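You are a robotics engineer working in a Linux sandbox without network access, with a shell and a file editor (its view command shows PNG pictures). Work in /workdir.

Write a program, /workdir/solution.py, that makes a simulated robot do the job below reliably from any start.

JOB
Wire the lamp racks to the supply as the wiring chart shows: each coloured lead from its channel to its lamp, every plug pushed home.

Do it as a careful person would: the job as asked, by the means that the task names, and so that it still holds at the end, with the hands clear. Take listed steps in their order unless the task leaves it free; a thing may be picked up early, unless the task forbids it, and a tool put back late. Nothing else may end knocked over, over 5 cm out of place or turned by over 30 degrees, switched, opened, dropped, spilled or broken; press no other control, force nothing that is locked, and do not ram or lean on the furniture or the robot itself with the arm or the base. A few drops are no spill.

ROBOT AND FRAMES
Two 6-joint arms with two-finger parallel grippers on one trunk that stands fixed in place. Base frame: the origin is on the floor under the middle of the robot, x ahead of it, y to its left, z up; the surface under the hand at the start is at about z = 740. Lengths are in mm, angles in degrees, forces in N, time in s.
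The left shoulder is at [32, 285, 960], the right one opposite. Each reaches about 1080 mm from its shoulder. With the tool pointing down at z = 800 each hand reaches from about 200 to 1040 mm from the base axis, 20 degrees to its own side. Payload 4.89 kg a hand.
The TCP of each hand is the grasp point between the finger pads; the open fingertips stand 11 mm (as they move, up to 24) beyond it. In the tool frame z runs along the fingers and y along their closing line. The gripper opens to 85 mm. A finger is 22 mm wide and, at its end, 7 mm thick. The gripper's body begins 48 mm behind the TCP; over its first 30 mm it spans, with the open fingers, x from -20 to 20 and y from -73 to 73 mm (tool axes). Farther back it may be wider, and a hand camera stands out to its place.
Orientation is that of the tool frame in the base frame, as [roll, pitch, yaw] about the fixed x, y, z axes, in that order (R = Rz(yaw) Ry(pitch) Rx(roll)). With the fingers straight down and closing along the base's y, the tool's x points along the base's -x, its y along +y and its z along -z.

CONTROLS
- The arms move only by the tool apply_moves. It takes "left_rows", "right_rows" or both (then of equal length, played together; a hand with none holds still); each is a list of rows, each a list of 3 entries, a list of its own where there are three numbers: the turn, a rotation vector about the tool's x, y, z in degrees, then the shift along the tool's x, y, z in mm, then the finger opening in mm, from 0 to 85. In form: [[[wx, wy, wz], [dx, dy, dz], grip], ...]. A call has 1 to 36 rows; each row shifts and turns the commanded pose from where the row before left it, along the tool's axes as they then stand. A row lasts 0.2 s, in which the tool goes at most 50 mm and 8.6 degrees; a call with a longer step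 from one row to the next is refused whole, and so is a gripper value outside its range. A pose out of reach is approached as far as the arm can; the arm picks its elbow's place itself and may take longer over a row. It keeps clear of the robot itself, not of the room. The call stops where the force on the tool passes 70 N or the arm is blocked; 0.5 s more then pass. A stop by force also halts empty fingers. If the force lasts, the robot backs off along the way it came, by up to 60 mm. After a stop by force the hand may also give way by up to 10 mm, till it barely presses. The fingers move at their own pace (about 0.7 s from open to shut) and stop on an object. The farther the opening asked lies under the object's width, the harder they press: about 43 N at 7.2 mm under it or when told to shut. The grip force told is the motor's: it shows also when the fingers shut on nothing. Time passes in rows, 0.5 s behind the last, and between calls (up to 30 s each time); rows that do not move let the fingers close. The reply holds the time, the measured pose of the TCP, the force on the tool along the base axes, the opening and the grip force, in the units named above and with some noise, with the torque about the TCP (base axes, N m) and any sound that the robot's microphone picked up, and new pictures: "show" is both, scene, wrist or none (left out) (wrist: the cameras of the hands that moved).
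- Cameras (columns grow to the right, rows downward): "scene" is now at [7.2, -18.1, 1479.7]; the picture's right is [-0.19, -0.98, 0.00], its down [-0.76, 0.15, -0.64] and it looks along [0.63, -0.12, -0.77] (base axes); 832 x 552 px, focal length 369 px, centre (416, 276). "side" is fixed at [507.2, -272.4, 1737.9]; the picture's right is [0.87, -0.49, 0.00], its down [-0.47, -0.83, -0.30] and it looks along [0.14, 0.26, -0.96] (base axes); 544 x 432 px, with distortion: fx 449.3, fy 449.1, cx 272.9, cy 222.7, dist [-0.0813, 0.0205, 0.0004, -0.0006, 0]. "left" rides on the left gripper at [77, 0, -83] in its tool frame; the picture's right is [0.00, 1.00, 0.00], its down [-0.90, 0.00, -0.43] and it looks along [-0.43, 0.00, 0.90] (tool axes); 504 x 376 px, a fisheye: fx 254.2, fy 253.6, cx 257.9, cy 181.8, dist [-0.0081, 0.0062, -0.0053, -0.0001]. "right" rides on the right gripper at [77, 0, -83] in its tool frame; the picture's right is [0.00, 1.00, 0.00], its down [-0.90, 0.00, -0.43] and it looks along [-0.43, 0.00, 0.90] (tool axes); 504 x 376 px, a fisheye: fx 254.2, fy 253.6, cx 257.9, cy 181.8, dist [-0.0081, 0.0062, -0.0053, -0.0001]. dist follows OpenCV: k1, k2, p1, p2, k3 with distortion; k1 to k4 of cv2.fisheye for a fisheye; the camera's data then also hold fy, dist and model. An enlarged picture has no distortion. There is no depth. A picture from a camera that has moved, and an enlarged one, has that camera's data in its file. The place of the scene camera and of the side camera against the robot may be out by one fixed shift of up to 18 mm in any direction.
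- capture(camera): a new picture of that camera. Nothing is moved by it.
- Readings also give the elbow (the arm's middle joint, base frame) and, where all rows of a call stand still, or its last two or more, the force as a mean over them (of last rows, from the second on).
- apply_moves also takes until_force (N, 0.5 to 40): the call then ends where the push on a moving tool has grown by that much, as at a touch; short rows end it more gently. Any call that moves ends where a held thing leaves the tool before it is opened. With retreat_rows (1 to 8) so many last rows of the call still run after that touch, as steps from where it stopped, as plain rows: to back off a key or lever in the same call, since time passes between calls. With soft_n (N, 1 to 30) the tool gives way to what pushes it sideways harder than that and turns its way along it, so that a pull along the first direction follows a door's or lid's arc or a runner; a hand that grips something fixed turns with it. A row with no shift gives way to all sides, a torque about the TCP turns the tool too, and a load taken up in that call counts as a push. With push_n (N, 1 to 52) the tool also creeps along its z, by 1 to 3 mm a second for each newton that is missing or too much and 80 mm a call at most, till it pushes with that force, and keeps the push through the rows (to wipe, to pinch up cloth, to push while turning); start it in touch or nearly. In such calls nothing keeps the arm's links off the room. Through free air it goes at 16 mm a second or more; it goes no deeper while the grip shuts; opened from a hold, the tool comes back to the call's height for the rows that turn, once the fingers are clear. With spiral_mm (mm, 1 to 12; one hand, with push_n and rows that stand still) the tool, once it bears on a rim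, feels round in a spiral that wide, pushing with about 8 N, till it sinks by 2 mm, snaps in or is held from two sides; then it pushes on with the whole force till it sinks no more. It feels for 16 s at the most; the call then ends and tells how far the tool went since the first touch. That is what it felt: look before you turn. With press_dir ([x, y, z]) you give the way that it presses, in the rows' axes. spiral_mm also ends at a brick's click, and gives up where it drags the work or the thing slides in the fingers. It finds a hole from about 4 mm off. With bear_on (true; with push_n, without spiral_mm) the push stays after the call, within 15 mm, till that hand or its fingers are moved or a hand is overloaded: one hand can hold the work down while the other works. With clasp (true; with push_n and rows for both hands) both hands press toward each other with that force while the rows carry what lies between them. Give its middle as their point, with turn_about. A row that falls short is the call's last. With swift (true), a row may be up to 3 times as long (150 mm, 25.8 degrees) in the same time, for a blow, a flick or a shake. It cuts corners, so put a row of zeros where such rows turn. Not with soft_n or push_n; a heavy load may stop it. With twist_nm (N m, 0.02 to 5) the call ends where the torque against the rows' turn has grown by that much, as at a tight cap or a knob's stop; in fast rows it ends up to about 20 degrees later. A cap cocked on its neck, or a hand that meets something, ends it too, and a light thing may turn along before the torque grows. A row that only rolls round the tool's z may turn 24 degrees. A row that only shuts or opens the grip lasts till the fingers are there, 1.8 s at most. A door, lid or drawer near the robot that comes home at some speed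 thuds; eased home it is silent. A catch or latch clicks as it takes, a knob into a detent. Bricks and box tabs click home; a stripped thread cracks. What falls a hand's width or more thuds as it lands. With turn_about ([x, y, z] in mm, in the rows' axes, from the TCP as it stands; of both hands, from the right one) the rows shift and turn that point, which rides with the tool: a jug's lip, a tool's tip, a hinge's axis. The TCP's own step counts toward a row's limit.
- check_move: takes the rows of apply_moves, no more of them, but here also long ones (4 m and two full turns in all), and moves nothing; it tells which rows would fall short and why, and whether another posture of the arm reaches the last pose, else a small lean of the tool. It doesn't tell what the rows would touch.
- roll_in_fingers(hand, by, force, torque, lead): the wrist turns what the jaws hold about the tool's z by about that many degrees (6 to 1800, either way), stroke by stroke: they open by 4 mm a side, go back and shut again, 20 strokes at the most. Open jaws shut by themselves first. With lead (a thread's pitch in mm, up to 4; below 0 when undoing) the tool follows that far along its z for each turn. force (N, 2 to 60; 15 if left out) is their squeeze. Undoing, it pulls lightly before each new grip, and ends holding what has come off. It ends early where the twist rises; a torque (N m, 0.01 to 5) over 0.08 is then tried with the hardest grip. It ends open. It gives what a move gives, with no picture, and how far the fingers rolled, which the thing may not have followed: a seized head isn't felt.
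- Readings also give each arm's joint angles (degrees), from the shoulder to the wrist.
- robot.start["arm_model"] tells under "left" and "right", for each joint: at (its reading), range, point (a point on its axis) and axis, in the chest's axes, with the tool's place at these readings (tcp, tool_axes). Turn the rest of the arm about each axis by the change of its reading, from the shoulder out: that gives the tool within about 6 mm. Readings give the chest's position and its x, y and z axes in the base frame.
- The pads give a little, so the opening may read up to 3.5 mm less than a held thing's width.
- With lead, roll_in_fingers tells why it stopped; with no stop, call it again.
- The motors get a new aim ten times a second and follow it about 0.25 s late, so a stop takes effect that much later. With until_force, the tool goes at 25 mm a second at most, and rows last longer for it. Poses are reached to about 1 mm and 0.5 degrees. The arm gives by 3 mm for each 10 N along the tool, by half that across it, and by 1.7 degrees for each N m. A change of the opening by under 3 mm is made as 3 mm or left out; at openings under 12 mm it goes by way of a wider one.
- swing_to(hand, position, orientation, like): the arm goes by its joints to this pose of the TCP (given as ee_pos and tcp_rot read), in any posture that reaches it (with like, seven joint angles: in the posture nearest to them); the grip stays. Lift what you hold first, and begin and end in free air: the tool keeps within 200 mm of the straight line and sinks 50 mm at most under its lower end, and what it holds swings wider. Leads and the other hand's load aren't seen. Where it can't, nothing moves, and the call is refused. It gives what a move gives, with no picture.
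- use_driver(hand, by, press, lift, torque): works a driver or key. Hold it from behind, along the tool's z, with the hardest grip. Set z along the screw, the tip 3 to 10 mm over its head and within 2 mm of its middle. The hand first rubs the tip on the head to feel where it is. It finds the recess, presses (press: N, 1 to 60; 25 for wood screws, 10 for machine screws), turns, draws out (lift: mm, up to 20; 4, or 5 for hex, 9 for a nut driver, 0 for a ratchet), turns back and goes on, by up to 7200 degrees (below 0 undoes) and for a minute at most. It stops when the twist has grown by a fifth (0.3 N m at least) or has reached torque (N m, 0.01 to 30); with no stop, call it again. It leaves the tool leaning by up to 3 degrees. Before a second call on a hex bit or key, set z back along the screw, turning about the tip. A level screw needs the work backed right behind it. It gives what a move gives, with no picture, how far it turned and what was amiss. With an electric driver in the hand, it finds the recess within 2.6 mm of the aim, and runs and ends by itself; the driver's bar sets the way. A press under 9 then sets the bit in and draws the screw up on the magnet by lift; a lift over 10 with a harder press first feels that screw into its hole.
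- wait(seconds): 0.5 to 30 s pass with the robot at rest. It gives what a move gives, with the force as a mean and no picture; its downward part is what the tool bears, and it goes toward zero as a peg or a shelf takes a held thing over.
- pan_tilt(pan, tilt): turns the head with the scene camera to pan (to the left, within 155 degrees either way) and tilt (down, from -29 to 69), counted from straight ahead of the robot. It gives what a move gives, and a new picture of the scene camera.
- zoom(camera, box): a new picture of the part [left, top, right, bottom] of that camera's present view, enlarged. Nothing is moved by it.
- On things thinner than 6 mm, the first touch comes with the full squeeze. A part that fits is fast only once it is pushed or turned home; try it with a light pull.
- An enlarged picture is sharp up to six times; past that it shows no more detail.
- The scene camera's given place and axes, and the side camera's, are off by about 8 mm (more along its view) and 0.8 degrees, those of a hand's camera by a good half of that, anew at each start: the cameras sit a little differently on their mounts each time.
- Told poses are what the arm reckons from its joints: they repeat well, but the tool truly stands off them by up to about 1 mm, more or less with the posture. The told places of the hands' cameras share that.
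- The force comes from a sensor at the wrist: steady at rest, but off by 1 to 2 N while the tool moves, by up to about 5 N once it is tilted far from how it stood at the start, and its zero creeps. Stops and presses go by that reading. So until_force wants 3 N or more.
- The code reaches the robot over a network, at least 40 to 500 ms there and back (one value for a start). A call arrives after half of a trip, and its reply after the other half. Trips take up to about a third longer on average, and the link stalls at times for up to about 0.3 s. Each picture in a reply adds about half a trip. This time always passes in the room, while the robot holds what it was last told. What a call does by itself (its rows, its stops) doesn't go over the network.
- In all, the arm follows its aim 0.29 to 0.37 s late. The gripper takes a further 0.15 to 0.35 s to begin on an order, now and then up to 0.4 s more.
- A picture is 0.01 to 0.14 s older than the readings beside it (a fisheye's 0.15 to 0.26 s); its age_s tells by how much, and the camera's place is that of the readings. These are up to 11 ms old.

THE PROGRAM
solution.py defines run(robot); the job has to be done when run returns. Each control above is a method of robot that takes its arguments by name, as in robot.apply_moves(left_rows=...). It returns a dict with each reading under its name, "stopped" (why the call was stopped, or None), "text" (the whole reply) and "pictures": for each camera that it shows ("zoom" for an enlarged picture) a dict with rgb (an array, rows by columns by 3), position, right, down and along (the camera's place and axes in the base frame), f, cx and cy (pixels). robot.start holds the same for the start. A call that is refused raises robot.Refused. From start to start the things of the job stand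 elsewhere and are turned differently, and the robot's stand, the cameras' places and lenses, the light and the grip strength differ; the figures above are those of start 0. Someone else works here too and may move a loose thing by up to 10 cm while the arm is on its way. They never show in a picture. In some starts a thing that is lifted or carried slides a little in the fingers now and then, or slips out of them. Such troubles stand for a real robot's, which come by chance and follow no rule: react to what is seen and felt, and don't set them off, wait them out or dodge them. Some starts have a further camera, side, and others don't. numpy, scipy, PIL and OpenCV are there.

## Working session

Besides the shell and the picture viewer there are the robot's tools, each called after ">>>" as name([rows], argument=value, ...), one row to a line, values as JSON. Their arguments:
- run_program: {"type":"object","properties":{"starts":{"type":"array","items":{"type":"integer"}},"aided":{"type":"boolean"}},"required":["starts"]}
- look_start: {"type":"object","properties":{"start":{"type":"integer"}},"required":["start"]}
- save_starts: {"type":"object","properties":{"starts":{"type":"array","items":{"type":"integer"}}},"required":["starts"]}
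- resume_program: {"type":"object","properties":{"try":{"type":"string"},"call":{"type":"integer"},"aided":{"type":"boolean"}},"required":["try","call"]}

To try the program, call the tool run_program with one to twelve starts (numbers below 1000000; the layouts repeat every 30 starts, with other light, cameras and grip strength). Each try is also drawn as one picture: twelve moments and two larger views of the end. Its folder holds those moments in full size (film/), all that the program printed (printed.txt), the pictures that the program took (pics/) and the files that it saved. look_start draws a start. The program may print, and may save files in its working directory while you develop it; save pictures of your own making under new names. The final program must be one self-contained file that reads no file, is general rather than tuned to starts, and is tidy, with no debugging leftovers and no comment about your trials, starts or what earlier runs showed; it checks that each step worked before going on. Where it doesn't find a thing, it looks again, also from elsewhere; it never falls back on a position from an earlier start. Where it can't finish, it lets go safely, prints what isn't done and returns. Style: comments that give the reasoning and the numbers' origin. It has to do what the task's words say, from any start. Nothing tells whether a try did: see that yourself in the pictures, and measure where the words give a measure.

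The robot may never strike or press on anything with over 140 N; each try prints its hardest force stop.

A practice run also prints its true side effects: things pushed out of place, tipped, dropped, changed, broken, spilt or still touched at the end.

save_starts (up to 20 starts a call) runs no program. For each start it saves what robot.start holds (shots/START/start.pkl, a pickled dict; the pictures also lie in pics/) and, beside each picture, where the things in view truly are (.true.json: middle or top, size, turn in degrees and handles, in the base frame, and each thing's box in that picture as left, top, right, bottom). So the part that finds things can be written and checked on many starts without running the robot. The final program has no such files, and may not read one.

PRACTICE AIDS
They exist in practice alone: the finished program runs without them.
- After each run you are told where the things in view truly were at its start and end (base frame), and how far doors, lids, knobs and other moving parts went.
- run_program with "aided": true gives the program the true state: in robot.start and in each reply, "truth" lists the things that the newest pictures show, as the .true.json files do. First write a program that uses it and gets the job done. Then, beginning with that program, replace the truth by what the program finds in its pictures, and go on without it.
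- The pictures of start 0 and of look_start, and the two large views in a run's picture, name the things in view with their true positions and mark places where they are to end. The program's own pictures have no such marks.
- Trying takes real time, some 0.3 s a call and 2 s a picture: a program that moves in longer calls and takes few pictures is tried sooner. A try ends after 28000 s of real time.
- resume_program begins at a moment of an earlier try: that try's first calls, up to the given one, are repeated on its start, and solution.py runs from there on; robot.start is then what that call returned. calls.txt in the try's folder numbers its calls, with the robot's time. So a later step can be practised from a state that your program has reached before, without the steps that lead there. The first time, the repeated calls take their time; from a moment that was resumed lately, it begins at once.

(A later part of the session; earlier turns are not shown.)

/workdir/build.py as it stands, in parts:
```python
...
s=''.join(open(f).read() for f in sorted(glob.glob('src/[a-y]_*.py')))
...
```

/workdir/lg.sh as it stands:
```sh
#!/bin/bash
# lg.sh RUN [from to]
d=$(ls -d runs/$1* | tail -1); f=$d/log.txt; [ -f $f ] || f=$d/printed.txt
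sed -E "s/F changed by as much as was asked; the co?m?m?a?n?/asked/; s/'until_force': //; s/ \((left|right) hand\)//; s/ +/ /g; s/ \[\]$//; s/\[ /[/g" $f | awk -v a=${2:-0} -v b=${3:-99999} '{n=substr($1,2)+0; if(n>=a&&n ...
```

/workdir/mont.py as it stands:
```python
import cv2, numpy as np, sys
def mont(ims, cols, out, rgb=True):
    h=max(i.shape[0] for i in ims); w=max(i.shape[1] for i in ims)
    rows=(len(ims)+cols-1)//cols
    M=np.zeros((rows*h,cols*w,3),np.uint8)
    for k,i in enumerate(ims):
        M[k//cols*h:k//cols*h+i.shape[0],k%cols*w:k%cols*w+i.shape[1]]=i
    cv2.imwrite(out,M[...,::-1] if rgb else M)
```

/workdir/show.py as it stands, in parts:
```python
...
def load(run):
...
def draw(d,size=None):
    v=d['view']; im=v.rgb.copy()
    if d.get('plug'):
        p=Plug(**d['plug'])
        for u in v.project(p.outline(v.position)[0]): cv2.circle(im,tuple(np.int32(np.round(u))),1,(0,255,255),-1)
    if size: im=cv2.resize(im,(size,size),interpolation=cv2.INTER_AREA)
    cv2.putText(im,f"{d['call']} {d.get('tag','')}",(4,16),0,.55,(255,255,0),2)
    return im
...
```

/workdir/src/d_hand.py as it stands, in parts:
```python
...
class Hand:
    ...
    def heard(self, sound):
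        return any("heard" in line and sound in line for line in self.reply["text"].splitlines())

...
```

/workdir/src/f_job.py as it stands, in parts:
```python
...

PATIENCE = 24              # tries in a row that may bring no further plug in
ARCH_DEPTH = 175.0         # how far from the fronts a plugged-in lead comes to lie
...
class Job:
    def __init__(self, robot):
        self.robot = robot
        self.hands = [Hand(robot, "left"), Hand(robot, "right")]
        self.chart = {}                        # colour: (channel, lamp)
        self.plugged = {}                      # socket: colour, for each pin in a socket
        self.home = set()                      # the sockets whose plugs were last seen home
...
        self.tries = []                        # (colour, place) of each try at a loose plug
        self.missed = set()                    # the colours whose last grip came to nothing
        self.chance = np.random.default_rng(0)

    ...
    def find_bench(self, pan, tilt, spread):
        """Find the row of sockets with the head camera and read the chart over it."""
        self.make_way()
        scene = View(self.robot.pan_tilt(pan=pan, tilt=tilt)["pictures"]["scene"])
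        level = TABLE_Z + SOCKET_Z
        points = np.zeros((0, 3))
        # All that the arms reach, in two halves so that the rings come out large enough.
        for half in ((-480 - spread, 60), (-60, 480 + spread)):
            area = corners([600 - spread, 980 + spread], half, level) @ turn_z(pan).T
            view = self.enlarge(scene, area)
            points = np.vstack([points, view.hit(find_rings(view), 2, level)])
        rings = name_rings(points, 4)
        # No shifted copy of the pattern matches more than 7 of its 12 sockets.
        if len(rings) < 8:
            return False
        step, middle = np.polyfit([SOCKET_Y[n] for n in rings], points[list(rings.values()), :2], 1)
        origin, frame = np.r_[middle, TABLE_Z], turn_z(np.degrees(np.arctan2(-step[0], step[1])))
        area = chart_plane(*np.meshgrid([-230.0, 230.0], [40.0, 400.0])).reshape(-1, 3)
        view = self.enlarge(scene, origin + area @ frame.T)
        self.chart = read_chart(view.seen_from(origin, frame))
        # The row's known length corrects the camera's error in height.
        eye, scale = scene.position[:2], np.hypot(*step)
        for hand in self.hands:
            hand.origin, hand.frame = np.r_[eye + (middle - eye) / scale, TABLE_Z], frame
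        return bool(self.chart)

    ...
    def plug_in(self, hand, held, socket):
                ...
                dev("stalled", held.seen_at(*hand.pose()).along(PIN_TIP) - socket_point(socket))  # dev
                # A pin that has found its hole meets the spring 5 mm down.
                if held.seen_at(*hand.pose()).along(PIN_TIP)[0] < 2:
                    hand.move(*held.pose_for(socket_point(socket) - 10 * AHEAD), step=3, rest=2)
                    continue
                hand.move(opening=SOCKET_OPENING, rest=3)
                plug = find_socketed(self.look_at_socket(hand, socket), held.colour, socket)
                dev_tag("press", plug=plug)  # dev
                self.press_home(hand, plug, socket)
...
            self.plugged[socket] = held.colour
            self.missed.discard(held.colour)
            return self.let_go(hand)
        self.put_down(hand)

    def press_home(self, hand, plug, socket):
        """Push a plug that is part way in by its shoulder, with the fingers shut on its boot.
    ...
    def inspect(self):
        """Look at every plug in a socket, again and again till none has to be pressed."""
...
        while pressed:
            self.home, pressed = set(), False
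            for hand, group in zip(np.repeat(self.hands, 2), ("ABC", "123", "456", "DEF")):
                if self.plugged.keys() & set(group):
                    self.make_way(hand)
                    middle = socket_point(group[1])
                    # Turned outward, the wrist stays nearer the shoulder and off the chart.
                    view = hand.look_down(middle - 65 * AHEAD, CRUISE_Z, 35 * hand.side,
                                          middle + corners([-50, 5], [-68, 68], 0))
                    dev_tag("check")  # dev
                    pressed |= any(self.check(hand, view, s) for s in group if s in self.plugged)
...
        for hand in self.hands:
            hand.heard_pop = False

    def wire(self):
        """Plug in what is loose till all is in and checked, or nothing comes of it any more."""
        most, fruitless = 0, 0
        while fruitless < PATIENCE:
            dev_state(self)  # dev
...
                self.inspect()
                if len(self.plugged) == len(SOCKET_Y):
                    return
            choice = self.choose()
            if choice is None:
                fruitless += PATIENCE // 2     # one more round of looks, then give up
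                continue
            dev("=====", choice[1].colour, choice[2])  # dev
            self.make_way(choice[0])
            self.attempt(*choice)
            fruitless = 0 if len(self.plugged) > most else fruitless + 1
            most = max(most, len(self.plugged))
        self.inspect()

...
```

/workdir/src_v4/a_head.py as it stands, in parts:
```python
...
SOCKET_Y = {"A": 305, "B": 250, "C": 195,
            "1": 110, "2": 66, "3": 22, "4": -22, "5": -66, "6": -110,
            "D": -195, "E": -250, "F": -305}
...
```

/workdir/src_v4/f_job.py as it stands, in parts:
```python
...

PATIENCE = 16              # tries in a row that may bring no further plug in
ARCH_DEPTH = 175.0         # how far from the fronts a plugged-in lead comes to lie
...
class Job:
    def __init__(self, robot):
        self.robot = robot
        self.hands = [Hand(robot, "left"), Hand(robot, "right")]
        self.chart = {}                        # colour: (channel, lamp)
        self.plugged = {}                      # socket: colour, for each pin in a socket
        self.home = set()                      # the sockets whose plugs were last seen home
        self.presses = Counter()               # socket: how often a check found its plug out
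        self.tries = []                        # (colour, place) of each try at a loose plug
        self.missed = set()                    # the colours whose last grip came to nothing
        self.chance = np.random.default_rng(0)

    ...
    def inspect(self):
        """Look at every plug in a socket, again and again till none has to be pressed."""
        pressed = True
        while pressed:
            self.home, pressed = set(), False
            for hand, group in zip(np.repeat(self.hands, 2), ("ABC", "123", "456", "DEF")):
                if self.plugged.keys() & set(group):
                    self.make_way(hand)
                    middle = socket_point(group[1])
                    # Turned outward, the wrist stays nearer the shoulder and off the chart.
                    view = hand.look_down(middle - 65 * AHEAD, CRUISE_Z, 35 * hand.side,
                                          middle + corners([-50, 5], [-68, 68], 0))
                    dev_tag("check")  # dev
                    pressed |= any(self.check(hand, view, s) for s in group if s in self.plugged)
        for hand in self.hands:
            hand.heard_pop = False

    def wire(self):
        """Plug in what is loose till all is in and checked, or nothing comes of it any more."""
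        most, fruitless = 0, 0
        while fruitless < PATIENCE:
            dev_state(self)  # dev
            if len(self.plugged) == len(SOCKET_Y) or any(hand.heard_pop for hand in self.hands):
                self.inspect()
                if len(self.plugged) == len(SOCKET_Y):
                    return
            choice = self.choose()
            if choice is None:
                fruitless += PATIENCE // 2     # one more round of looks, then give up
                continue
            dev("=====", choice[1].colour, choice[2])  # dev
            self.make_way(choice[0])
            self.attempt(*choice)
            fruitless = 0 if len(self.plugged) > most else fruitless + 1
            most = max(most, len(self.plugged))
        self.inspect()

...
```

```bash
cd /workdir && python3 sm.py 024; python3 - <<'EOF'
p='src/f_job.py'; s=open(p).read()
def rep(old,new):
    global s
    assert s.count(old)==1,old; s=s.replace(old,new)
rep("PATIENCE = 16  ","PATIENCE = 24  ")
rep('''        self.presses = Counter()               # socket: how often a check found its plug out
''','''        self.presses = Counter()               # socket: how often the inspection pressed its plug
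        self.unsure = False                    # a plug was left in its socket without a snap
''')
rep('''                self.press_home(hand, plug, socket)
            self.plugged[socket] = held.colour''','''                self.press_home(hand, plug, socket)
                self.unsure |= not hand.heard("snap")
            self.plugged[socket] = held.colour''')
rep('''        pressed = True
        while pressed:
''','''        self.presses, pressed = Counter(), True
        while pressed:
''')
rep('''        for hand in self.hands:
            hand.heard_pop = False
''','''        self.unsure = False
        for hand in self.hands:
            hand.heard_pop = False
''')
rep('''            if len(self.plugged) == len(SOCKET_Y) or any(hand.heard_pop for hand in self.hands):
''','''            if (len(self.plugged) == len(SOCKET_Y) or self.unsure
                    or any(hand.heard_pop for hand in self.hands)):
''')
open(p,'w').write(s)
EOF
python3 build.py
```

```text
024_start59 [356|801s] sq (44.0, 44.0) []
    bluB@312:Tu bluB@328:+u
    gaps first | last | n 12
1489 lines
```

>>> run_program(starts=[60,61,62,64,67,73,75,76,80,82,84,89])

```text
start 60: the program ran to its end; ended at 845 s after 323 calls; force stops 0; side effects: none; picture: runs/025_start60/film.png
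truly, at the start (base frame, mm): red lead middle [582.0, 110.0, 745.0]; red plug middle [700.0, 126.0, 746.0], turned -92.0 degrees; red plug middle [687.0, 71.0, 747.0], turned -100.0 degrees; yellow lead middle [532.0, 176.0, 743.0]; yellow plug middle [620.0, 251.0, 746.0], turned -64.0 degrees; yellow plug middle [645.0, 201.0, 746.0], turned -64.0 degrees; blue lead middle [624.0, 40.0, 743.0]; blue plug middle [733.0, 7.0, 746.0], turned -125.0 degrees; blue plug middle [707.0, -44.0, 746.0], turned -121.0 degrees; green lead middle [612.0, -257.0, 743.0]; green plug middle [717.0, -210.0, 746.0], turned -80.0 degrees; green plug middle [727.0, -266.0, 746.0], turned -80.0 degrees; white lead middle [533.0, -129.0, 743.0]; white plug middle [632.0, -71.0, 746.0], turned -74.0 degrees; white plug middle [648.0, -124.0, 746.0], turned -74.0 degrees; black lead middle [553.0, -338.0, 743.0]
truly, at the end (base frame, mm): red lead middle [689.0, 133.0, 771.0]; red plug middle [766.0, 234.0, 788.0], turned 91.0 degrees; red plug middle [766.0, 40.0, 788.0], turned 89.0 degrees; yellow lead middle [659.0, 65.0, 764.0]; yellow plug middle [766.0, 125.0, 788.0], turned -90.0 degrees; yellow plug middle [766.0, -4.0, 788.0], turned -91.0 degrees; blue lead middle [671.0, 68.0, 769.0]; blue plug middle [766.0, 180.0, 788.0], turned -90.0 degrees; blue plug middle [766.0, -48.0, 788.0], turned -90.0 degrees; green lead middle [664.0, -178.0, 767.0]; green plug middle [765.0, -92.0, 788.0], turned -90.0 degrees; green plug middle [766.0, -265.0, 788.0], turned -90.0 degrees; white lead middle [672.0, -256.0, 771.0]; white plug middle [766.0, -136.0, 788.0], turned -90.0 degrees; white plug middle [766.0, -375.0, 787.0], turned -91.0 degrees; black lead middle [660.0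, -250.0, 765.0]
All twelve plugs are home.

start 61: the program ran to its end; ended at 731 s after 310 calls; force stops 0; side effects: none; picture: runs/025_start61/film.png
truly, at the start (base frame, mm): red lead middle [601.0, 233.0, 743.0]; red plug middle [702.0, 299.0, 746.0], turned -69.0 degrees; red plug middle [713.0, 235.0, 746.0], turned -73.0 degrees; yellow lead middle [659.0, 298.0, 744.0]; yellow plug middle [777.0, 333.0, 746.0], turned -81.0 degrees; yellow plug middle [763.0, 267.0, 746.0], turned -90.0 degrees; blue lead middle [650.0, 146.0, 743.0]; blue plug middle [759.0, 181.0, 746.0], turned -86.0 degrees; blue plug middle [763.0, 125.0, 746.0], turned -86.0 degrees; green lead middle [673.0, -79.0, 743.0]; green plug middle [789.0, -79.0, 746.0], turned -104.0 degrees; green plug middle [775.0, -133.0, 746.0], turned -104.0 degrees; white lead middle [665.0, 41.0, 743.0]; white plug middle [778.0, 60.0, 746.0], turned -95.0 degrees; white plug middle [774.0, 4.0, 746.0], turned -95.0 degrees; black lead middle [669.0, -235.0, 743.0]
truly, at the end (base frame, mm): red lead middle [716.0, 289.0, 765.0]; red plug middle [816.0, 385.0, 788.0], turned -90.0 degrees; red plug middle [816.0, 190.0, 788.0], turned -90.0 degrees; yellow lead middle [713.0, 216.0, 760.0]; yellow plug middle [816.0, 275.0, 788.0], turned -90.0 degrees; yellow plug middle [816.0, 146.0, 787.0], turned -91.0 degrees; blue lead middle [722.0, 215.0, 767.0]; blue plug middle [816.0, 330.0, 788.0], turned -90.0 degrees; blue plug middle [816.0, 102.0, 788.0], turned -90.0 degrees; green lead middle [714.0, -28.0, 765.0]; green plug middle [816.0, 58.0, 788.0], turned -90.0 degrees; green plug middle [816.0, -115.0, 788.0], turned -90.0 degrees; white lead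 middle [723.0, -105.0, 771.0]; white plug middle [816.0, 14.0, 788.0], turned -90.0 degrees; white plug middle [816.0, -225.0, 788.0], turned -90.0 degrees; black lead middle [710.0, -101.0, 764.0]
All twelve plugs are home.

start 62: the program ran to its end; ended at 757 s after 306 calls; force stops 0; side effects: none; picture: runs/025_start62/film.png
truly, at the start (base frame, mm): red lead middle [645.0, 119.0, 745.0]; red plug middle [745.0, 169.0, 746.0], turned -77.0 degrees; red plug middle [764.0, 119.0, 746.0], turned -82.0 degrees; yellow lead middle [690.0, 262.0, 743.0]; yellow plug middle [799.0, 301.0, 746.0], turned -84.0 degrees; yellow plug middle [805.0, 245.0, 746.0], turned -84.0 degrees; blue lead middle [636.0, 70.0, 743.0]; blue plug middle [752.0, 59.0, 746.0], turned -105.0 degrees; blue plug middle [731.0, 7.0, 746.0], turned -110.0 degrees; green lead middle [610.0, -195.0, 743.0]; green plug middle [717.0, -150.0, 747.0], turned -80.0 degrees; green plug middle [725.0, -205.0, 746.0], turned -82.0 degrees; white lead middle [718.0, -141.0, 743.0]; white plug middle [834.0, -134.0, 746.0], turned -101.0 degrees; white plug middle [823.0, -189.0, 746.0], turned -101.0 degrees; black lead middle [656.0, -309.0, 743.0]
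truly, at the end (base frame, mm): red lead middle [767.0, 186.0, 766.0]; red plug middle [866.0, 285.0, 788.0], turned -90.0 degrees; red plug middle [866.0, 90.0, 788.0], turned -90.0 degrees; yellow lead middle [759.0, 112.0, 765.0]; yellow plug middle [866.0, 175.0, 787.0], turned -89.0 degrees; yellow plug middle [866.0, 46.0, 788.0], turned -90.0 degrees; blue lead middle [775.0, 112.0, 781.0]; blue plug middle [866.0, 2.0, 788.0], turned 92.0 degrees; blue plug middle [866.0, 230.0, 788.0], turned -90.0 degrees; green lead middle [764.0, -134.0, 764.0]; green plug middle [866.0, -43.0, 788.0], turned -88.0 degrees; green plug middle [866.0, -215.0, 788.0], turned -90.0 degrees; white lead middle [774.0, -202.0, 768.0]; white plug middle [866.0, -86.0, 788.0], turned -90.0 degrees; white plug middle [866.0, -325.0, 788.0], turned -90.0 degrees; black lead middle [760.0, -199.0, 766.0]
All twelve plugs are home.

start 64: the program ran to its end; ended at 878 s after 374 calls; force stops 0; side effects: none; picture: runs/025_start64/film.png
truly, at the start (base frame, mm): red lead middle [659.0, 252.0, 744.0]; red plug middle [783.0, 248.0, 746.0], turned -97.0 degrees; red plug middle [751.0, 199.0, 746.0], turned -100.0 degrees; yellow lead middle [665.0, 313.0, 743.0]; yellow plug middle [773.0, 355.0, 746.0], turned -83.0 degrees; yellow plug middle [780.0, 299.0, 746.0], turned -83.0 degrees; blue lead middle [652.0, 137.0, 743.0]; blue plug middle [765.0, 127.0, 746.0], turned -109.0 degrees; blue plug middle [750.0, 74.0, 746.0], turned -111.0 degrees; green lead middle [621.0, -156.0, 743.0]; green plug middle [734.0, -136.0, 746.0], turned -95.0 degrees; green plug middle [730.0, -192.0, 746.0], turned -95.0 degrees; white lead middle [595.0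, -34.0, 743.0]; white plug middle [694.0, 25.0, 746.0], turned -74.0 degrees; white plug middle [710.0, -29.0, 746.0], turned -74.0 degrees; black lead middle [649.0, -264.0, 743.0]
truly, at the end (base frame, mm): red lead middle [719.0, 231.0, 773.0]; red plug middle [816.0, 140.0, 788.0], turned -91.0 degrees; red plug middle [815.0, 334.0, 787.0], turned 92.0 degrees; yellow lead middle [718.0, 189.0, 765.0]; yellow plug middle [816.0, 225.0, 788.0], turned -91.0 degrees; yellow plug middle [816.0, 96.0, 788.0], turned -90.0 degrees; blue lead middle [723.0, 166.0, 765.0]; blue plug middle [816.0, 280.0, 788.0], turned -90.0 degrees; blue plug middle [816.0, 52.0, 788.0], turned -90.0 degrees; green lead middle [719.0, -97.0, 766.0]; green plug middle [816.0, 8.0, 788.0], turned -90.0 degrees; green plug middle [816.0, -165.0, 788.0], turned -90.0 degrees; white lead middle [725.0, -144.0, 770.0]; white plug middle [815.0, -36.0, 787.0], turned -91.0 degrees; white plug middle [816.0, -275.0, 788.0], turned -90.0 degrees; black lead middle [711.0, -154.0, 763.0]
All twelve plugs are home.

start 67: the program ran to its end; ended at 800 s after 322 calls; force stops 0; side effects: none; picture: runs/025_start67/film.png
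truly, at the start (base frame, mm): red lead middle [675.0, 48.0, 743.0]; red plug middle [788.0, 68.0, 746.0], turned -94.0 degrees; red plug middle [784.0, 12.0, 746.0], turned -94.0 degrees; yellow lead middle [567.0, 117.0, 742.0]; yellow plug middle [675.0, 158.0, 746.0], turned -83.0 degrees; yellow plug middle [682.0, 103.0, 746.0], turned -83.0 degrees; blue lead middle [664.0, -33.0, 743.0]; blue plug middle [778.0, -49.0, 746.0], turned -112.0 degrees; blue plug middle [757.0, -101.0, 746.0], turned -112.0 degrees; green lead middle [628.0, -273.0, 743.0]; green plug middle [743.0, -281.0, 746.0], turned -108.0 degrees; green plug middle [726.0, -334.0, 747.0], turned -108.0 degrees; white lead middle [669.0, -158.0, 743.0]; white plug middle [785.0, -150.0, 746.0], turned -100.0 degrees; white plug middle [775.0, -205.0, 746.0], turned -100.0 degrees; black lead middle [733.0, -375.0, 743.0]
truly, at the end (base frame, mm): red lead middle [766.0, 87.0, 765.0]; red plug middle [866.0, 184.0, 787.0], turned -88.0 degrees; red plug middle [866.0, -10.0, 788.0], turned -90.0 degrees; yellow lead middle [759.0, 10.0, 766.0]; yellow plug middle [866.0, 75.0, 788.0], turned -90.0 degrees; yellow plug middle [866.0, -54.0, 788.0], turned -90.0 degrees; blue lead middle [772.0, 17.0, 767.0]; blue plug middle [866.0, 130.0, 788.0], turned -90.0 degrees; blue plug middle [866.0, -98.0, 788.0], turned -90.0 degrees; green lead middle [765.0, -216.0, 770.0]; green plug middle [865.0, -142.0, 788.0], turned -90.0 degrees; green plug middle [866.0, -315.0, 788.0], turned -91.0 degrees; white lead middle [773.0, -302.0, 771.0]; white plug middle [866.0, -186.0, 788.0], turned -89.0 degrees; white plug middle [866.0, -425.0, 788.0], turned -92.0 degrees; black lead middle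 [763.0, -312.0, 764.0]
All twelve plugs are home.

start 73: the program ran to its end; ended at 867 s after 350 calls; force stops 0; side effects: none; picture: runs/025_start73/film.png
truly, at the start (base frame, mm): red lead middle [657.0, 81.0, 743.0]; red plug middle [734.0, 165.0, 746.0], turned -62.0 degrees; red plug middle [768.0, 121.0, 746.0], turned -57.0 degrees; yellow lead middle [633.0, 241.0, 743.0]; yellow plug middle [741.0, 285.0, 746.0], turned -82.0 degrees; yellow plug middle [748.0, 229.0, 746.0], turned -82.0 degrees; blue lead middle [666.0, 32.0, 745.0]; blue plug middle [787.0, 26.0, 746.0], turned -100.0 degrees; blue plug middle [764.0, -9.0, 746.0], turned -98.0 degrees; green lead middle [650.0, -226.0, 743.0]; green plug middle [749.0, -165.0, 746.0], turned -73.0 degrees; green plug middle [764.0, -219.0, 747.0], turned -72.0 degrees; white lead middle [724.0, -83.0, 743.0]; white plug middle [840.0, -87.0, 746.0], turned -106.0 degrees; white plug middle [824.0, -141.0, 746.0], turned -106.0 degrees; black lead middle [722.0, -246.0, 744.0]
truly, at the end (base frame, mm): red lead middle [766.0, 187.0, 765.0]; red plug middle [866.0, 285.0, 788.0], turned -90.0 degrees; red plug middle [866.0, 90.0, 787.0], turned -90.0 degrees; yellow lead middle [759.0, 110.0, 766.0]; yellow plug middle [866.0, 175.0, 788.0], turned -90.0 degrees; yellow plug middle [866.0, 46.0, 788.0], turned -90.0 degrees; blue lead middle [772.0, 117.0, 767.0]; blue plug middle [866.0, 230.0, 788.0], turned -89.0 degrees; blue plug middle [866.0, 2.0, 788.0], turned -90.0 degrees; green lead middle [763.0, -131.0, 766.0]; green plug middle [866.0, -43.0, 788.0], turned -89.0 degrees; green plug middle [866.0, -215.0, 788.0], turned -90.0 degrees; white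 lead middle [773.0, -201.0, 769.0]; white plug middle [866.0, -86.0, 787.0], turned -90.0 degrees; white plug middle [866.0, -325.0, 788.0], turned -91.0 degrees; black lead middle [774.0, -196.0, 771.0]
All twelve plugs are home.

start 75: the program ran to its end; ended at 812 s after 321 calls; force stops 0; side effects: none; picture: runs/025_start75/film.png
truly, at the start (base frame, mm): red lead middle [388.0, 173.0, 746.0]; red plug middle [501.0, 140.0, 747.0], turned -112.0 degrees; red plug middle [470.0, 96.0, 746.0], turned -121.0 degrees; yellow lead middle [420.0, 190.0, 744.0]; yellow plug middle [514.0, 256.0, 746.0], turned -70.0 degrees; yellow plug middle [536.0, 204.0, 746.0], turned -68.0 degrees; blue lead middle [487.0, -110.0, 743.0]; blue plug middle [587.0, -44.0, 746.0], turned -69.0 degrees; blue plug middle [598.0, -102.0, 746.0], turned -68.0 degrees; green lead middle [412.0, -184.0, 744.0]; green plug middle [519.0, -213.0, 746.0], turned -118.0 degrees; green plug middle [501.0, -262.0, 746.0], turned -119.0 degrees; white lead middle [395.0, -112.0, 745.0]; white plug middle [519.0, -119.0, 747.0], turned -100.0 degrees; white plug middle [489.0, -154.0, 747.0], turned -95.0 degrees; black lead middle [311.0, -299.0, 741.0]
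truly, at the end (base frame, mm): red lead middle [535.0, 129.0, 771.0]; red plug middle [616.0, 235.0, 788.0], turned 91.0 degrees; red plug middle [616.0, 40.0, 788.0], turned 90.0 degrees; yellow lead middle [525.0, 102.0, 769.0]; yellow plug middle [616.0, 125.0, 788.0], turned -91.0 degrees; yellow plug middle [616.0, -4.0, 788.0], turned -91.0 degrees; blue lead middle [522.0, 66.0, 768.0]; blue plug middle [616.0, 180.0, 788.0], turned -90.0 degrees; blue plug middle [616.0, -48.0, 788.0], turned -90.0 degrees; green lead middle [520.0, -170.0, 767.0]; green plug middle [615.0, -92.0, 788.0], turned -91.0 degrees; green plug middle [616.0, -265.0, 788.0], turned -90.0 degrees; white lead middle [549.0, -256.0, 777.0]; white plug middle [616.0, -136.0, 788.0], turned -89.0 degrees; white plug middle [616.0, -375.0, 788.0], turned -90.0 degrees; black lead middle [523.0, -276.0, 767.0]
All twelve plugs are home.

start 76: the program ran to its end; ended at 859 s after 351 calls; force stops 0; side effects: none; picture: runs/025_start76/film.png
truly, at the start (base frame, mm): red lead middle [684.0, 236.0, 743.0]; red plug middle [774.0, 287.0, 746.0], turned -83.0 degrees; red plug middle [810.0, 235.0, 746.0], turned -85.0 degrees; yellow lead middle [703.0, 339.0, 743.0]; yellow plug middle [806.0, 405.0, 746.0], turned -65.0 degrees; yellow plug middle [810.0, 348.0, 746.0], turned -68.0 degrees; blue lead middle [669.0, 129.0, 743.0]; blue plug middle [781.0, 157.0, 746.0], turned -90.0 degrees; blue plug middle [781.0, 101.0, 746.0], turned -90.0 degrees; green lead middle [630.0, -146.0, 744.0]; green plug middle [720.0, -75.0, 746.0], turned -66.0 degrees; green plug middle [745.0, -128.0, 746.0], turned -66.0 degrees; white lead middle [662.0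, -51.0, 743.0]; white plug middle [758.0, 14.0, 746.0], turned -70.0 degrees; white plug middle [777.0, -39.0, 746.0], turned -70.0 degrees; black lead middle [726.0, -147.0, 743.0]
truly, at the end (base frame, mm): red lead middle [766.0, 289.0, 765.0]; red plug middle [866.0, 385.0, 788.0], turned -90.0 degrees; red plug middle [866.0, 190.0, 788.0], turned -90.0 degrees; yellow lead middle [761.0, 199.0, 765.0]; yellow plug middle [866.0, 275.0, 788.0], turned -90.0 degrees; yellow plug middle [866.0, 146.0, 788.0], turned -90.0 degrees; blue lead middle [776.0, 216.0, 769.0]; blue plug middle [866.0, 102.0, 788.0], turned 99.0 degrees; blue plug middle [866.0, 330.0, 788.0], turned -90.0 degrees; green lead middle [778.0, -62.0, 765.0]; green plug middle [866.0, 58.0, 788.0], turned -89.0 degrees; green plug middle [866.0, -115.0, 788.0], turned -89.0 degrees; white lead middle [775.0, -99.0, 770.0]; white plug middle [866.0, 14.0, 788.0], turned -90.0 degrees; white plug middle [866.0, -225.0, 788.0], turned -90.0 degrees; black lead middle [800.0, -141.0, 788.0]
All twelve plugs are home.

start 80: the program ran to its end; ended at 957 s after 417 calls; force stops 0; side effects: none; picture: runs/025_start80/film.png
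truly, at the start (base frame, mm): red lead middle [474.0, 102.0, 742.0]; red plug middle [585.0, 131.0, 746.0], turned -89.0 degrees; red plug middle [586.0, 75.0, 746.0], turned -89.0 degrees; yellow lead middle [581.0, 299.0, 743.0]; yellow plug middle [684.0, 352.0, 746.0], turned -77.0 degrees; yellow plug middle [697.0, 297.0, 746.0], turned -77.0 degrees; blue lead middle [553.0, 43.0, 744.0]; blue plug middle [650.0, 101.0, 746.0], turned -72.0 degrees; blue plug middle [667.0, 48.0, 746.0], turned -72.0 degrees; green lead middle [577.0, -89.0, 744.0]; green plug middle [690.0, -113.0, 746.0], turned -117.0 degrees; green plug middle [665.0, -163.0, 746.0], turned -116.0 degrees; white lead middle [563.0, -85.0, 745.0]; white plug middle [650.0, -9.0, 747.0], turned -64.0 degrees; white plug middle [677.0, -60.0, 747.0], turned -66.0 degrees; black lead middle [617.0, -249.0, 743.0]
truly, at the end (base frame, mm): red lead middle [666.0, 238.0, 767.0]; red plug middle [766.0, 335.0, 788.0], turned -89.0 degrees; red plug middle [766.0, 140.0, 788.0], turned -90.0 degrees; yellow lead middle [659.0, 161.0, 764.0]; yellow plug middle [766.0, 224.0, 787.0], turned -89.0 degrees; yellow plug middle [765.0, 97.0, 787.0], turned -92.0 degrees; blue lead middle [672.0, 168.0, 765.0]; blue plug middle [766.0, 280.0, 788.0], turned -90.0 degrees; blue plug middle [766.0, 52.0, 788.0], turned -90.0 degrees; green lead middle [696.0, -86.0, 777.0]; green plug middle [766.0, 8.0, 788.0], turned -90.0 degrees; green plug middle [766.0, -165.0, 787.0], turned -90.0 degrees; white lead middle [732.0, -131.0, 789.0]; white plug middle [766.0, -36.0, 787.0], turned 86.0 degrees; white plug middle [765.0, -275.0, 787.0], turned 89.0 degrees; black lead middle [660.0, -150.0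, 763.0]
All twelve plugs are home.

start 82: the program ran to its end; ended at 1228 s after 473 calls; force stops 0; side effects: none; picture: runs/025_start82/film.png
truly, at the start (base frame, mm): red lead middle [629.0, 62.0, 745.0]; red plug middle [675.0, 164.0, 746.0], turned 163.0 degrees; red plug middle [714.0, 125.0, 747.0], turned 118.0 degrees; yellow lead middle [668.0, 268.0, 743.0]; yellow plug middle [768.0, 327.0, 746.0], turned -73.0 degrees; yellow plug middle [784.0, 273.0, 746.0], turned -73.0 degrees; blue lead middle [595.0, 17.0, 744.0]; blue plug middle [702.0, 56.0, 746.0], turned -83.0 degrees; blue plug middle [711.0, -1.0, 746.0], turned -85.0 degrees; green lead middle [680.0, -152.0, 744.0]; green plug middle [792.0, -181.0, 746.0], turned -115.0 degrees; green plug middle [766.0, -228.0, 746.0], turned -117.0 degrees; white lead middle [675.0, -112.0, 744.0]; white plug middle [771.0, -48.0, 746.0], turned -70.0 degrees; white plug middle [789.0, -101.0, 747.0], turned -72.0 degrees; black lead middle [542.0, -231.0, 743.0]
truly, at the end (base frame, mm): red lead middle [729.0, 174.0, 779.0]; red plug middle [816.0, 284.0, 788.0], turned 91.0 degrees; red plug middle [816.0, 90.0, 788.0], turned -90.0 degrees; yellow lead middle [712.0, 98.0, 763.0]; yellow plug middle [816.0, 175.0, 788.0], turned -90.0 degrees; yellow plug middle [816.0, 46.0, 788.0], turned -90.0 degrees; blue lead middle [732.0, 121.0, 775.0]; blue plug middle [816.0, 2.0, 788.0], turned -91.0 degrees; blue plug middle [816.0, 230.0, 788.0], turned -90.0 degrees; green lead middle [736.0, -163.0, 772.0]; green plug middle [816.0, -42.0, 788.0], turned -90.0 degrees; green plug middle [815.0, -215.0, 787.0], turned -90.0 degrees; white lead middle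 [748.0, -198.0, 781.0]; white plug middle [816.0, -325.0, 788.0], turned 89.0 degrees; white plug middle [816.0, -86.0, 788.0], turned 89.0 degrees; black lead middle [714.0, -219.0, 765.0]
All twelve plugs are home.

start 84: the program ran to its end; ended at 802 s after 352 calls; force stops 0; side effects: none; picture: runs/025_start84/film.png
truly, at the start (base frame, mm): red lead middle [649.0, 181.0, 743.0]; red plug middle [764.0, 190.0, 746.0], turned -100.0 degrees; red plug middle [755.0, 135.0, 746.0], turned -100.0 degrees; yellow lead middle [643.0, 314.0, 743.0]; yellow plug middle [758.0, 307.0, 746.0], turned -108.0 degrees; yellow plug middle [742.0, 254.0, 746.0], turned -108.0 degrees; blue lead middle [644.0, 50.0, 743.0]; blue plug middle [757.0, 74.0, 746.0], turned -92.0 degrees; blue plug middle [754.0, 18.0, 746.0], turned -92.0 degrees; green lead middle [641.0, -219.0, 745.0]; green plug middle [751.0, -186.0, 746.0], turned -89.0 degrees; green plug middle [752.0, -243.0, 746.0], turned -89.0 degrees; white lead middle [592.0, -88.0, 743.0]; white plug middle [702.0, -51.0, 746.0], turned -86.0 degrees; white plug middle [706.0, -107.0, 746.0], turned -86.0 degrees; black lead middle [529.0, -252.0, 742.0]
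truly, at the end (base frame, mm): red lead middle [717.0, 188.0, 763.0]; red plug middle [816.0, 285.0, 788.0], turned -90.0 degrees; red plug middle [816.0, 90.0, 787.0], turned -91.0 degrees; yellow lead middle [710.0, 109.0, 762.0]; yellow plug middle [815.0, 175.0, 788.0], turned -90.0 degrees; yellow plug middle [815.0, 46.0, 787.0], turned -91.0 degrees; blue lead middle [722.0, 116.0, 769.0]; blue plug middle [816.0, 230.0, 788.0], turned -90.0 degrees; blue plug middle [816.0, 2.0, 788.0], turned -90.0 degrees; green lead middle [724.0, -158.0, 764.0]; green plug middle [815.0, -43.0, 788.0], turned -88.0 degrees; green plug middle [816.0, -215.0, 788.0], turned -90.0 degrees; white lead middle [726.0, -199.0, 766.0]; white plug middle [816.0, -86.0, 788.0], turned -90.0 degrees; white plug middle [816.0, -325.0, 788.0], turned -90.0 degrees; black lead middle [711.0, -195.0, 766.0]
All twelve plugs are home.

start 89: the program ran to its end; ended at 863 s after 335 calls; force stops 0; side effects: none; picture: runs/025_start89/film.png
truly, at the start (base frame, mm): red lead middle [649.0, 39.0, 743.0]; red plug middle [732.0, 120.0, 746.0], turned -60.0 degrees; red plug middle [759.0, 71.0, 747.0], turned -63.0 degrees; yellow lead middle [619.0, 236.0, 743.0]; yellow plug middle [734.0, 242.0, 746.0], turned -101.0 degrees; yellow plug middle [724.0, 187.0, 746.0], turned -101.0 degrees; blue lead middle [717.0, 27.0, 744.0]; blue plug middle [830.0, -3.0, 746.0], turned -119.0 degrees; blue plug middle [801.0, -51.0, 746.0], turned -118.0 degrees; green lead middle [639.0, -300.0, 743.0]; green plug middle [728.0, -227.0, 747.0], turned -65.0 degrees; green plug middle [752.0, -278.0, 746.0], turned -65.0 degrees; white lead middle [741.0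, -227.0, 743.0]; white plug middle [832.0, -156.0, 746.0], turned -66.0 degrees; white plug middle [854.0, -207.0, 746.0], turned -66.0 degrees; black lead middle [590.0, -332.0, 744.0]
truly, at the end (base frame, mm): red lead middle [766.0, 135.0, 765.0]; red plug middle [866.0, 234.0, 787.0], turned -89.0 degrees; red plug middle [866.0, 40.0, 788.0], turned -91.0 degrees; yellow lead middle [760.0, 50.0, 765.0]; yellow plug middle [866.0, 125.0, 788.0], turned -89.0 degrees; yellow plug middle [866.0, -4.0, 788.0], turned -90.0 degrees; blue lead middle [787.0, 69.0, 776.0]; blue plug middle [866.0, -48.0, 788.0], turned -91.0 degrees; blue plug middle [866.0, 180.0, 788.0], turned -89.0 degrees; green lead middle [764.0, -184.0, 764.0]; green plug middle [866.0, -92.0, 788.0], turned -89.0 degrees; green plug middle [866.0, -265.0, 788.0], turned -90.0 degrees; white lead middle [774.0, -252.0, 767.0]; white plug middle [866.0, -136.0, 788.0], turned -90.0 degrees; white plug middle [866.0, -375.0, 788.0], turned -91.0 degrees; black lead middle [760.0, -249.0, 766.0]
All twelve plugs are home.
```

```bash
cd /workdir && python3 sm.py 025
```

```text
025_start60 [322|840s] sq (28.3, 29.3) All twelve plugs are home.
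    yel2@31:+ yelC@51:+ redA@73:-P red1@101:T red1@114:+ blu3@136:+ bluB@156:T bluB@169:+ gre4@189:+ greD@208:+ bla6@227:+ blaE@246:-P whiF@273:r+ whi5@294:r+
    gaps first | last | n 12
025_start61 [309|726s] sq (42.5, 43.3) All twelve plugs are home.
    yel2@33:+ yelC@53:+ redA@75:+ red1@95:+ bluB@117:r+ blu3@139:T blu3@152:+ gre4@172:+ greD@191:+ bla6@210:+ blaE@229:+ whiF@248:+ whi5@267:T whi5@280:+u
    gaps first | last | n 12
025_start62 [305|752s] sq (31.2, 32.4) All twelve plugs are home.
    yel2@31:-P yelC@59:+ red1@81:+ redA@101:+ bluB@123:+ blu3@143:+ gre4@163:r+ greD@183:+ whiF@202:+ whi5@221:+ bla6@240:r+ blaE@261:+p
    gaps first E:1.2 | last | n 23
025_start64 [373|874s] sq (37.1, 38.5) All twelve plugs are home.
    yel2@33:+ yelC@53:+ redA@75:+ red1@95:T red1@108:ra red1@122:ra red1@136:TffK bluB@154:r+ red1@175:+ blu3@194:T blu3@207:+ gre4@227:+ greD@246:+ bla6@265:+ blaE@284:+ whi5@303:+ whiF@322:h whiF@331:T whiF@344:r+
    gaps first A:0.6 5:0.6 | last A:0.6 5:0.6 | n 12
025_start67 [321|796s] sq (39.5, 40.5) All twelve plugs are home.
    redA@31:-P red1@59:+ bluB@81:+ blu3@101:+ yel2@123:+u yelC@145:+ gre4@165:+u greD@186:ra greD@200:+ whiF@219:+u whi5@240:T whi5@253:ra+ blaE@275:+ bla6@294:+
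    gaps first 5:0.5 | last 5:0.5 | n 12
025_start73 [349|862s] sq (25.4, 26.3) All twelve plugs are home.
    yel2@33:+ yelC@53:+ red1@75:-P redA@103:+ bluB@125:+ blu3@145:-P gre4@173:+ greD@192:r-P whiF@221:+ whi5@240:+ bla6@259:T bla6@272:+ blaE@291:T blaE@304:r+p
    gaps first 5:0.9 F:0.6 | last 5:0.7 F:0.6 | n 23
025_start75 [320|808s] sq (35.4, 36.2) All twelve plugs are home.
    yel2@33:+ yelC@53:+ red1@75:+ redA@95:h redA@105:T redA@118:r+ bluB@141:+ blu3@161:+ gre4@181:+ greD@200:+ bla6@219:+ blaE@238:+ whi5@257:+ whiF@276:TffKu whiF@293:+
    gaps first C:0.5 4:0.6 | last C:0.5 4:0.6 | n 12
025_start76 [351|859s] sq (44.1, 45.2) All twelve plugs are home.
    yel2@31:+ yelC@51:+ redA@73:+ red1@93:+ bluB@115:+ blu3@135:h blu3@145:T blu3@158:r+ bla6@180:+ blaE@199:+ greD@218:+ whiF@237:rafuuu gre4@264:r+ whi5@285:r+ whiF@306:af-Puuuu
    gaps first | last | n 12
025_start80 [416|952s] sq (31.1, 32.4) All twelve plugs are home.
    bluB@33:+ blu3@53:+ yel2@75:+ yelC@95:+ redA@117:r+ red1@139:ra red1@152:TffK red1@170:r-P gre4@200:+ greD@219:-P whiF@246:a+ whi5@266:T whi5@279:+ bla6@298:r-pPp blaE@361:r+upp
    gaps first 6:1.9 F:0.9 | last 2:0.6 6:0.5 F:0.5 | n 46
025_start82 [472|1224s] sq (31.4, 32.1) All twelve plugs are home.
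    gre4@33:+ greD@52:+ bla6@75:+ blaE@94:+ whi5@117:+ whiF@136:Th whiF@145:T whiF@158:TffK whiF@176:TffK whiF@195:T yel2@212:+ yelC@231:+ redA@254:r+ red1@274:T red1@287:a+ bluB@311:r+ blu3@331:r+ whiF@355:T whiF@370:Th whiF@382:T whiF@397:T whiF@410:r+pp
    gaps first 4:0.6 5:0.9 D:0.6 | last 6:0.6 | n 33
025_start84 [351|798s] sq (34.2, 35.2) All twelve plugs are home.
    yel2@31:+uf yelC@53:+u red1@77:-P redA@105:h redA@114:T redA@127:+ bluB@149:-P blu3@177:T blu3@190:+ gre4@210:+uf greD@231:+ whiF@250:+ whi5@269:+ bla6@288:ra+ blaE@310:a blaE@322:r+
    gaps first | last | n 12
025_start89 [334|858s] sq (28.1, 29.3) All twelve plugs are home.
    gre4@33:+ greD@52:+ whiF@75:-P whi5@102:-P bla6@133:+ blaE@152:+ yel2@172:+ yelC@191:-P redA@218:+ red1@237:h red1@248:T red1@261:+ bluB@280:-P blu3@307:r+
    gaps first C:0.6 F:0.5 | last C:0.6 F:0.5 | n 12
```

```bash
cd /workdir && W=170 ./lg.sh 025_start82 115 210 | grep -v "check \|option"; W=170 ./lg.sh 025_start82 350 432 | grep -v "check \|option"; python3 - <<'EOF'
import sys; sys.argv=['x']
exec(open('show.py').read().split("if __name__")[0])
V=load('runs/025_start82')
V=[d for d in V if d.get('tag') in('over','close') and (113<=d['call']<=200 or 350<=d['call']<=415 or d['call']<32)]
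print(len(V))
mont([draw(d,300) for d in V[:30]],6,'v/a.png')
EOF
```

```text
[117|276s] ===== white 5
[119|278s] close [-58.5 -48.2 6.5] -1.74 [1.0, 0.71]
[119|278s] grips [(0, 12, 0), (10, 22, 0), (13, 12, 0), (25, 22, 0)] tows [29, 31, 35] tries 0
[123|289s] touch 0.41 lean 12 run_in 0 cost 0.0
[125|291s] down [-58.4 -48.3 6.6] -1.86 -0.36 0.97
[126|293s] grip 12.9 31.5
[130|302s] before [-4.5 0. 20.8] moved [-0.2 -0.3 0.2] 0.0 -0.2 0.76 hole [0. 0. -0.6] 0.94
[132|310s] move r [-22.9 -65.5 67.2] aim [-14. -65.7 67.4] F [-1.6 -0.8 0.5] op 12.9 ASTRAY {22.4} st 22: asked ['heard: snap']
[132|310s] pushed 22.4 [14.1 -0.1 0. ] [-1.6 -0.8 0.5] True
[136|322s] ===== white F
[138|325s] close [-59.8 -12.9 6.5] 62.12 [0.95, 0.68]
[138|325s] grips [] tows [23, 25, 29] tries 0
[138|325s] tow [-80.3 -51.8 2. ] 62.12 22 15.0 0.0 by [-70. 0. 0.] -0.0 aside [-32.9 12. 0. ]
[141|332s] move r [-82.7 -59.9 34.6] aim [-84.8 -60.4 32.9] F [-0.5 -0.4 3.2] op 15.0 ASTRAY {5} st 11: asked
[141|332s] touch 8.68 lean 22 run_in 0.0 cost 22.6
[141|332s] towed 15.0
[145|346s] ===== white F
[147|350s] close [-51.6 -9.2 6.5] 64.44 [0.95, 0.63]
[147|350s] grips [] tows [25, 29, 32] tries 1
[147|350s] tow [-106.9 -96.5 2. ] 48.44 0 27.0 0.0 by [-70. 0. 0.] -0.0 aside [-26.8 22.5 0. ]
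[151|360s] touch 0.19 lean 0 run_in 0.0 cost 36.6
[154|367s] towed 2.4
[156|381s] move r [-73.6 -95.8 234.9] aim [-70. -95.2 240. ] F [0.3 0.2 0. ] op 28.3 ASTRAY {5}
[158|383s] ===== white F
[160|387s] close [-62.7 -32.6 6.5] 50.23 [0.87, 0.58]
[160|387s] grips [] tows [17, 21, 24] tries 1
[160|387s] tow [-91. -66.3 2. ] 18.23 0 27.7 0.0 by [-35. 60.6 0. ] -0.0 aside [-17.5 30.3 0. ]
[164|397s] touch 0.09 lean 0 run_in 0.0 cost 17.0
[167|402s] move r [-93.7 -58. 27. ] aim [-125.6 -6.3 26.9] F [5. -1.8 2.6] op 3.1 ASTRAY {7.0} st 5: asked
[169|408s] move r [-107.7 -36.2 25.3] aim [-110.3 -28.1 27.9] F [0.8 -0.9 0.7] op 7.3 ASTRAY {7.0} st 7: asked
[169|408s] forked
[169|408s] towed 7.3
[176|429s] ===== white F
[179|437s] close [-56.5 -11.8 6.5] 50.91 [0.97, 0.66]
[179|437s] grips [] tows [25, 26, 28] tries 2
[179|437s] tow [-116.3 -84.3 2. ] 48.91 0 15.0 0.0 by [-70. 0. 0.] -0.0 aside [-26.8 22.5 0. ]
[183|447s] touch 0.59 lean 0 run_in 0.0 cost 28.0
[186|454s] move r [-173.5 -84.4 28.9] aim [-185.8 -84.9 27.3] F [3.2 0.6 1.5] op 2.4 ASTRAY {7.0} st 14: asked
[188|458s] move r [-177.6 -78.7 31. ] aim [-200.7 -62.1 27.5] F [5.7 0.6 1.3] op 5.9 ASTRAY {7.0} st 5: asked
[188|458s] forked
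[188|458s] towed 5.9
[190|471s] move r [-72.6 -77.8 236. ] aim [-70. -79.4 240. ] F [-0. -0.4 -0.1] op 17.1 ASTRAY {5}
[195|480s] ===== white F
[198|489s] close [-62.9 -10.9 6.5] 59.9 [0.89, 0.68]
[198|489s] grips [(113, 22, -45), (141, 22, -35), (148, 22, -25), (167, 22, 0)] tows [25, 28, 32] tries 3
[198|489s] tow [-112.9 -90.4 2. ] 53.9 22 15.0 0.0 by [-30. 0. 0.] -0.0 aside [-32.9 12. 0. ]
[202|499s] touch 0.48 lean 22 run_in 0.0 cost 34.6
[205|505s] towed 3.1
[351|900s] move l [-402.5 539.6 276. ] aim [-400.8 539.7 280.1] F [0.5 0.3 -0.3] op 19.6 ASTRAY {}
[355|906s] ===== white F
[357|909s] close [-73.6 -20.3 6.5] 57.1 [0.92, 0.61]
[357|909s] grips [(95, 12, -45), (108, 12, -35), (109, 12, -35), (111, 12, -45)] tows [21, 24, 28] tries 4
[357|909s] tow [-122. -88.8 2. ] 47.1 0 15.0 0.0 by [-28.2 10.3 0. ] -0.0 aside [-17.5 30.3 0. ]
[361|920s] touch 0.79 lean 0 run_in 0.0 cost 24.0
[364|925s] towed 2.4
[370|942s] ===== white F
[372|946s] close [-74.8 -18.1 6.5] 61.07 [0.97, 0.61]
[372|946s] grips [(99, 12, -35), (109, 12, -35), (111, 22, -35), (113, 12, -45)] tows [21, 24, 28] tries 5
[372|946s] tow [-137.7 -112.8 2. ] 51.07 22 27.0 0.0 by [-50. 0. 0.] -0.0 aside [-26.8 22.5 0. ]
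[376|955s] touch 3.68 lean 22 run_in 0.0 cost 46.2
[376|955s] towed 27.6
[382|972s] ===== white F
[384|976s] close [-74.1 -17.7 6.5] 61.27 [0.97, 0.61]
[384|976s] grips [(96, 12, -35), (110, 22, -45), (112, 22, -35), (113, 12, -45)] tows [21, 24, 28] tries 6
[384|976s] tow [-122.5 -98.1 2. ] 53.27 22 15.0 0.0 by [-47. -17.1 0. ] -0.0 aside [-32.9 12. 0. ]
[388|986s] touch 0.68 lean 22 run_in 0.0 cost 34.6
[391|992s] towed 3.1
[397|1011s] ===== white F
[399|1014s] close [-70.6 -34.9 6.5] 55.22 [0.84, 0.66]
[399|1014s] grips [(83, 12, -25), (86, 12, -35), (87, 12, -45), (96, 12, 0)] tows [13, 16, 20] tries 5
[399|1014s] tow [-122.6 -100.6 2. ] 43.22 22 15.0 0.0 by [-35. 60.6 0. ] -0.0 aside [-17.5 30.3 0. ]
[403|1024s] touch 0.68 lean 22 run_in 0.0 cost 30.6
[406|1032s] towed 3.1
[410|1047s] ===== white F
[412|1051s] close [-76.5 5.2 6.5] 63.42 [1.0, 0.68]
[412|1051s] grips [(0, 12, 0), (6, 12, 15), (25, 22, 0), (31, 22, 15)] tows [29, 32, 36] tries 1
[416|1061s] touch 0.31 lean 12 run_in 15 cost 6.0
[419|1064s] down [-76.4 5.1 6.2] 63.52 -1.23 0.87
[420|1066s] grip 12.9 31.6
[424|1087s] before [-3.6 0. 21.3] moved [-0.5 -0.4 0.1] 0.37 0.81 0.76 hole [0. -0.1 -0.6] 0.94
[426|1094s] move r [-21.1 -304.9 67.2] aim [-13. -304.8 68. ] F [-1. -0.4 0. ] op 12.9 ASTRAY {22.33} st 21: asked ['heard: snap']
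[426|1094s] pushed 22.33 [12.7 0.6 -0.5] [-1. -0.4 0. ] True
30
```

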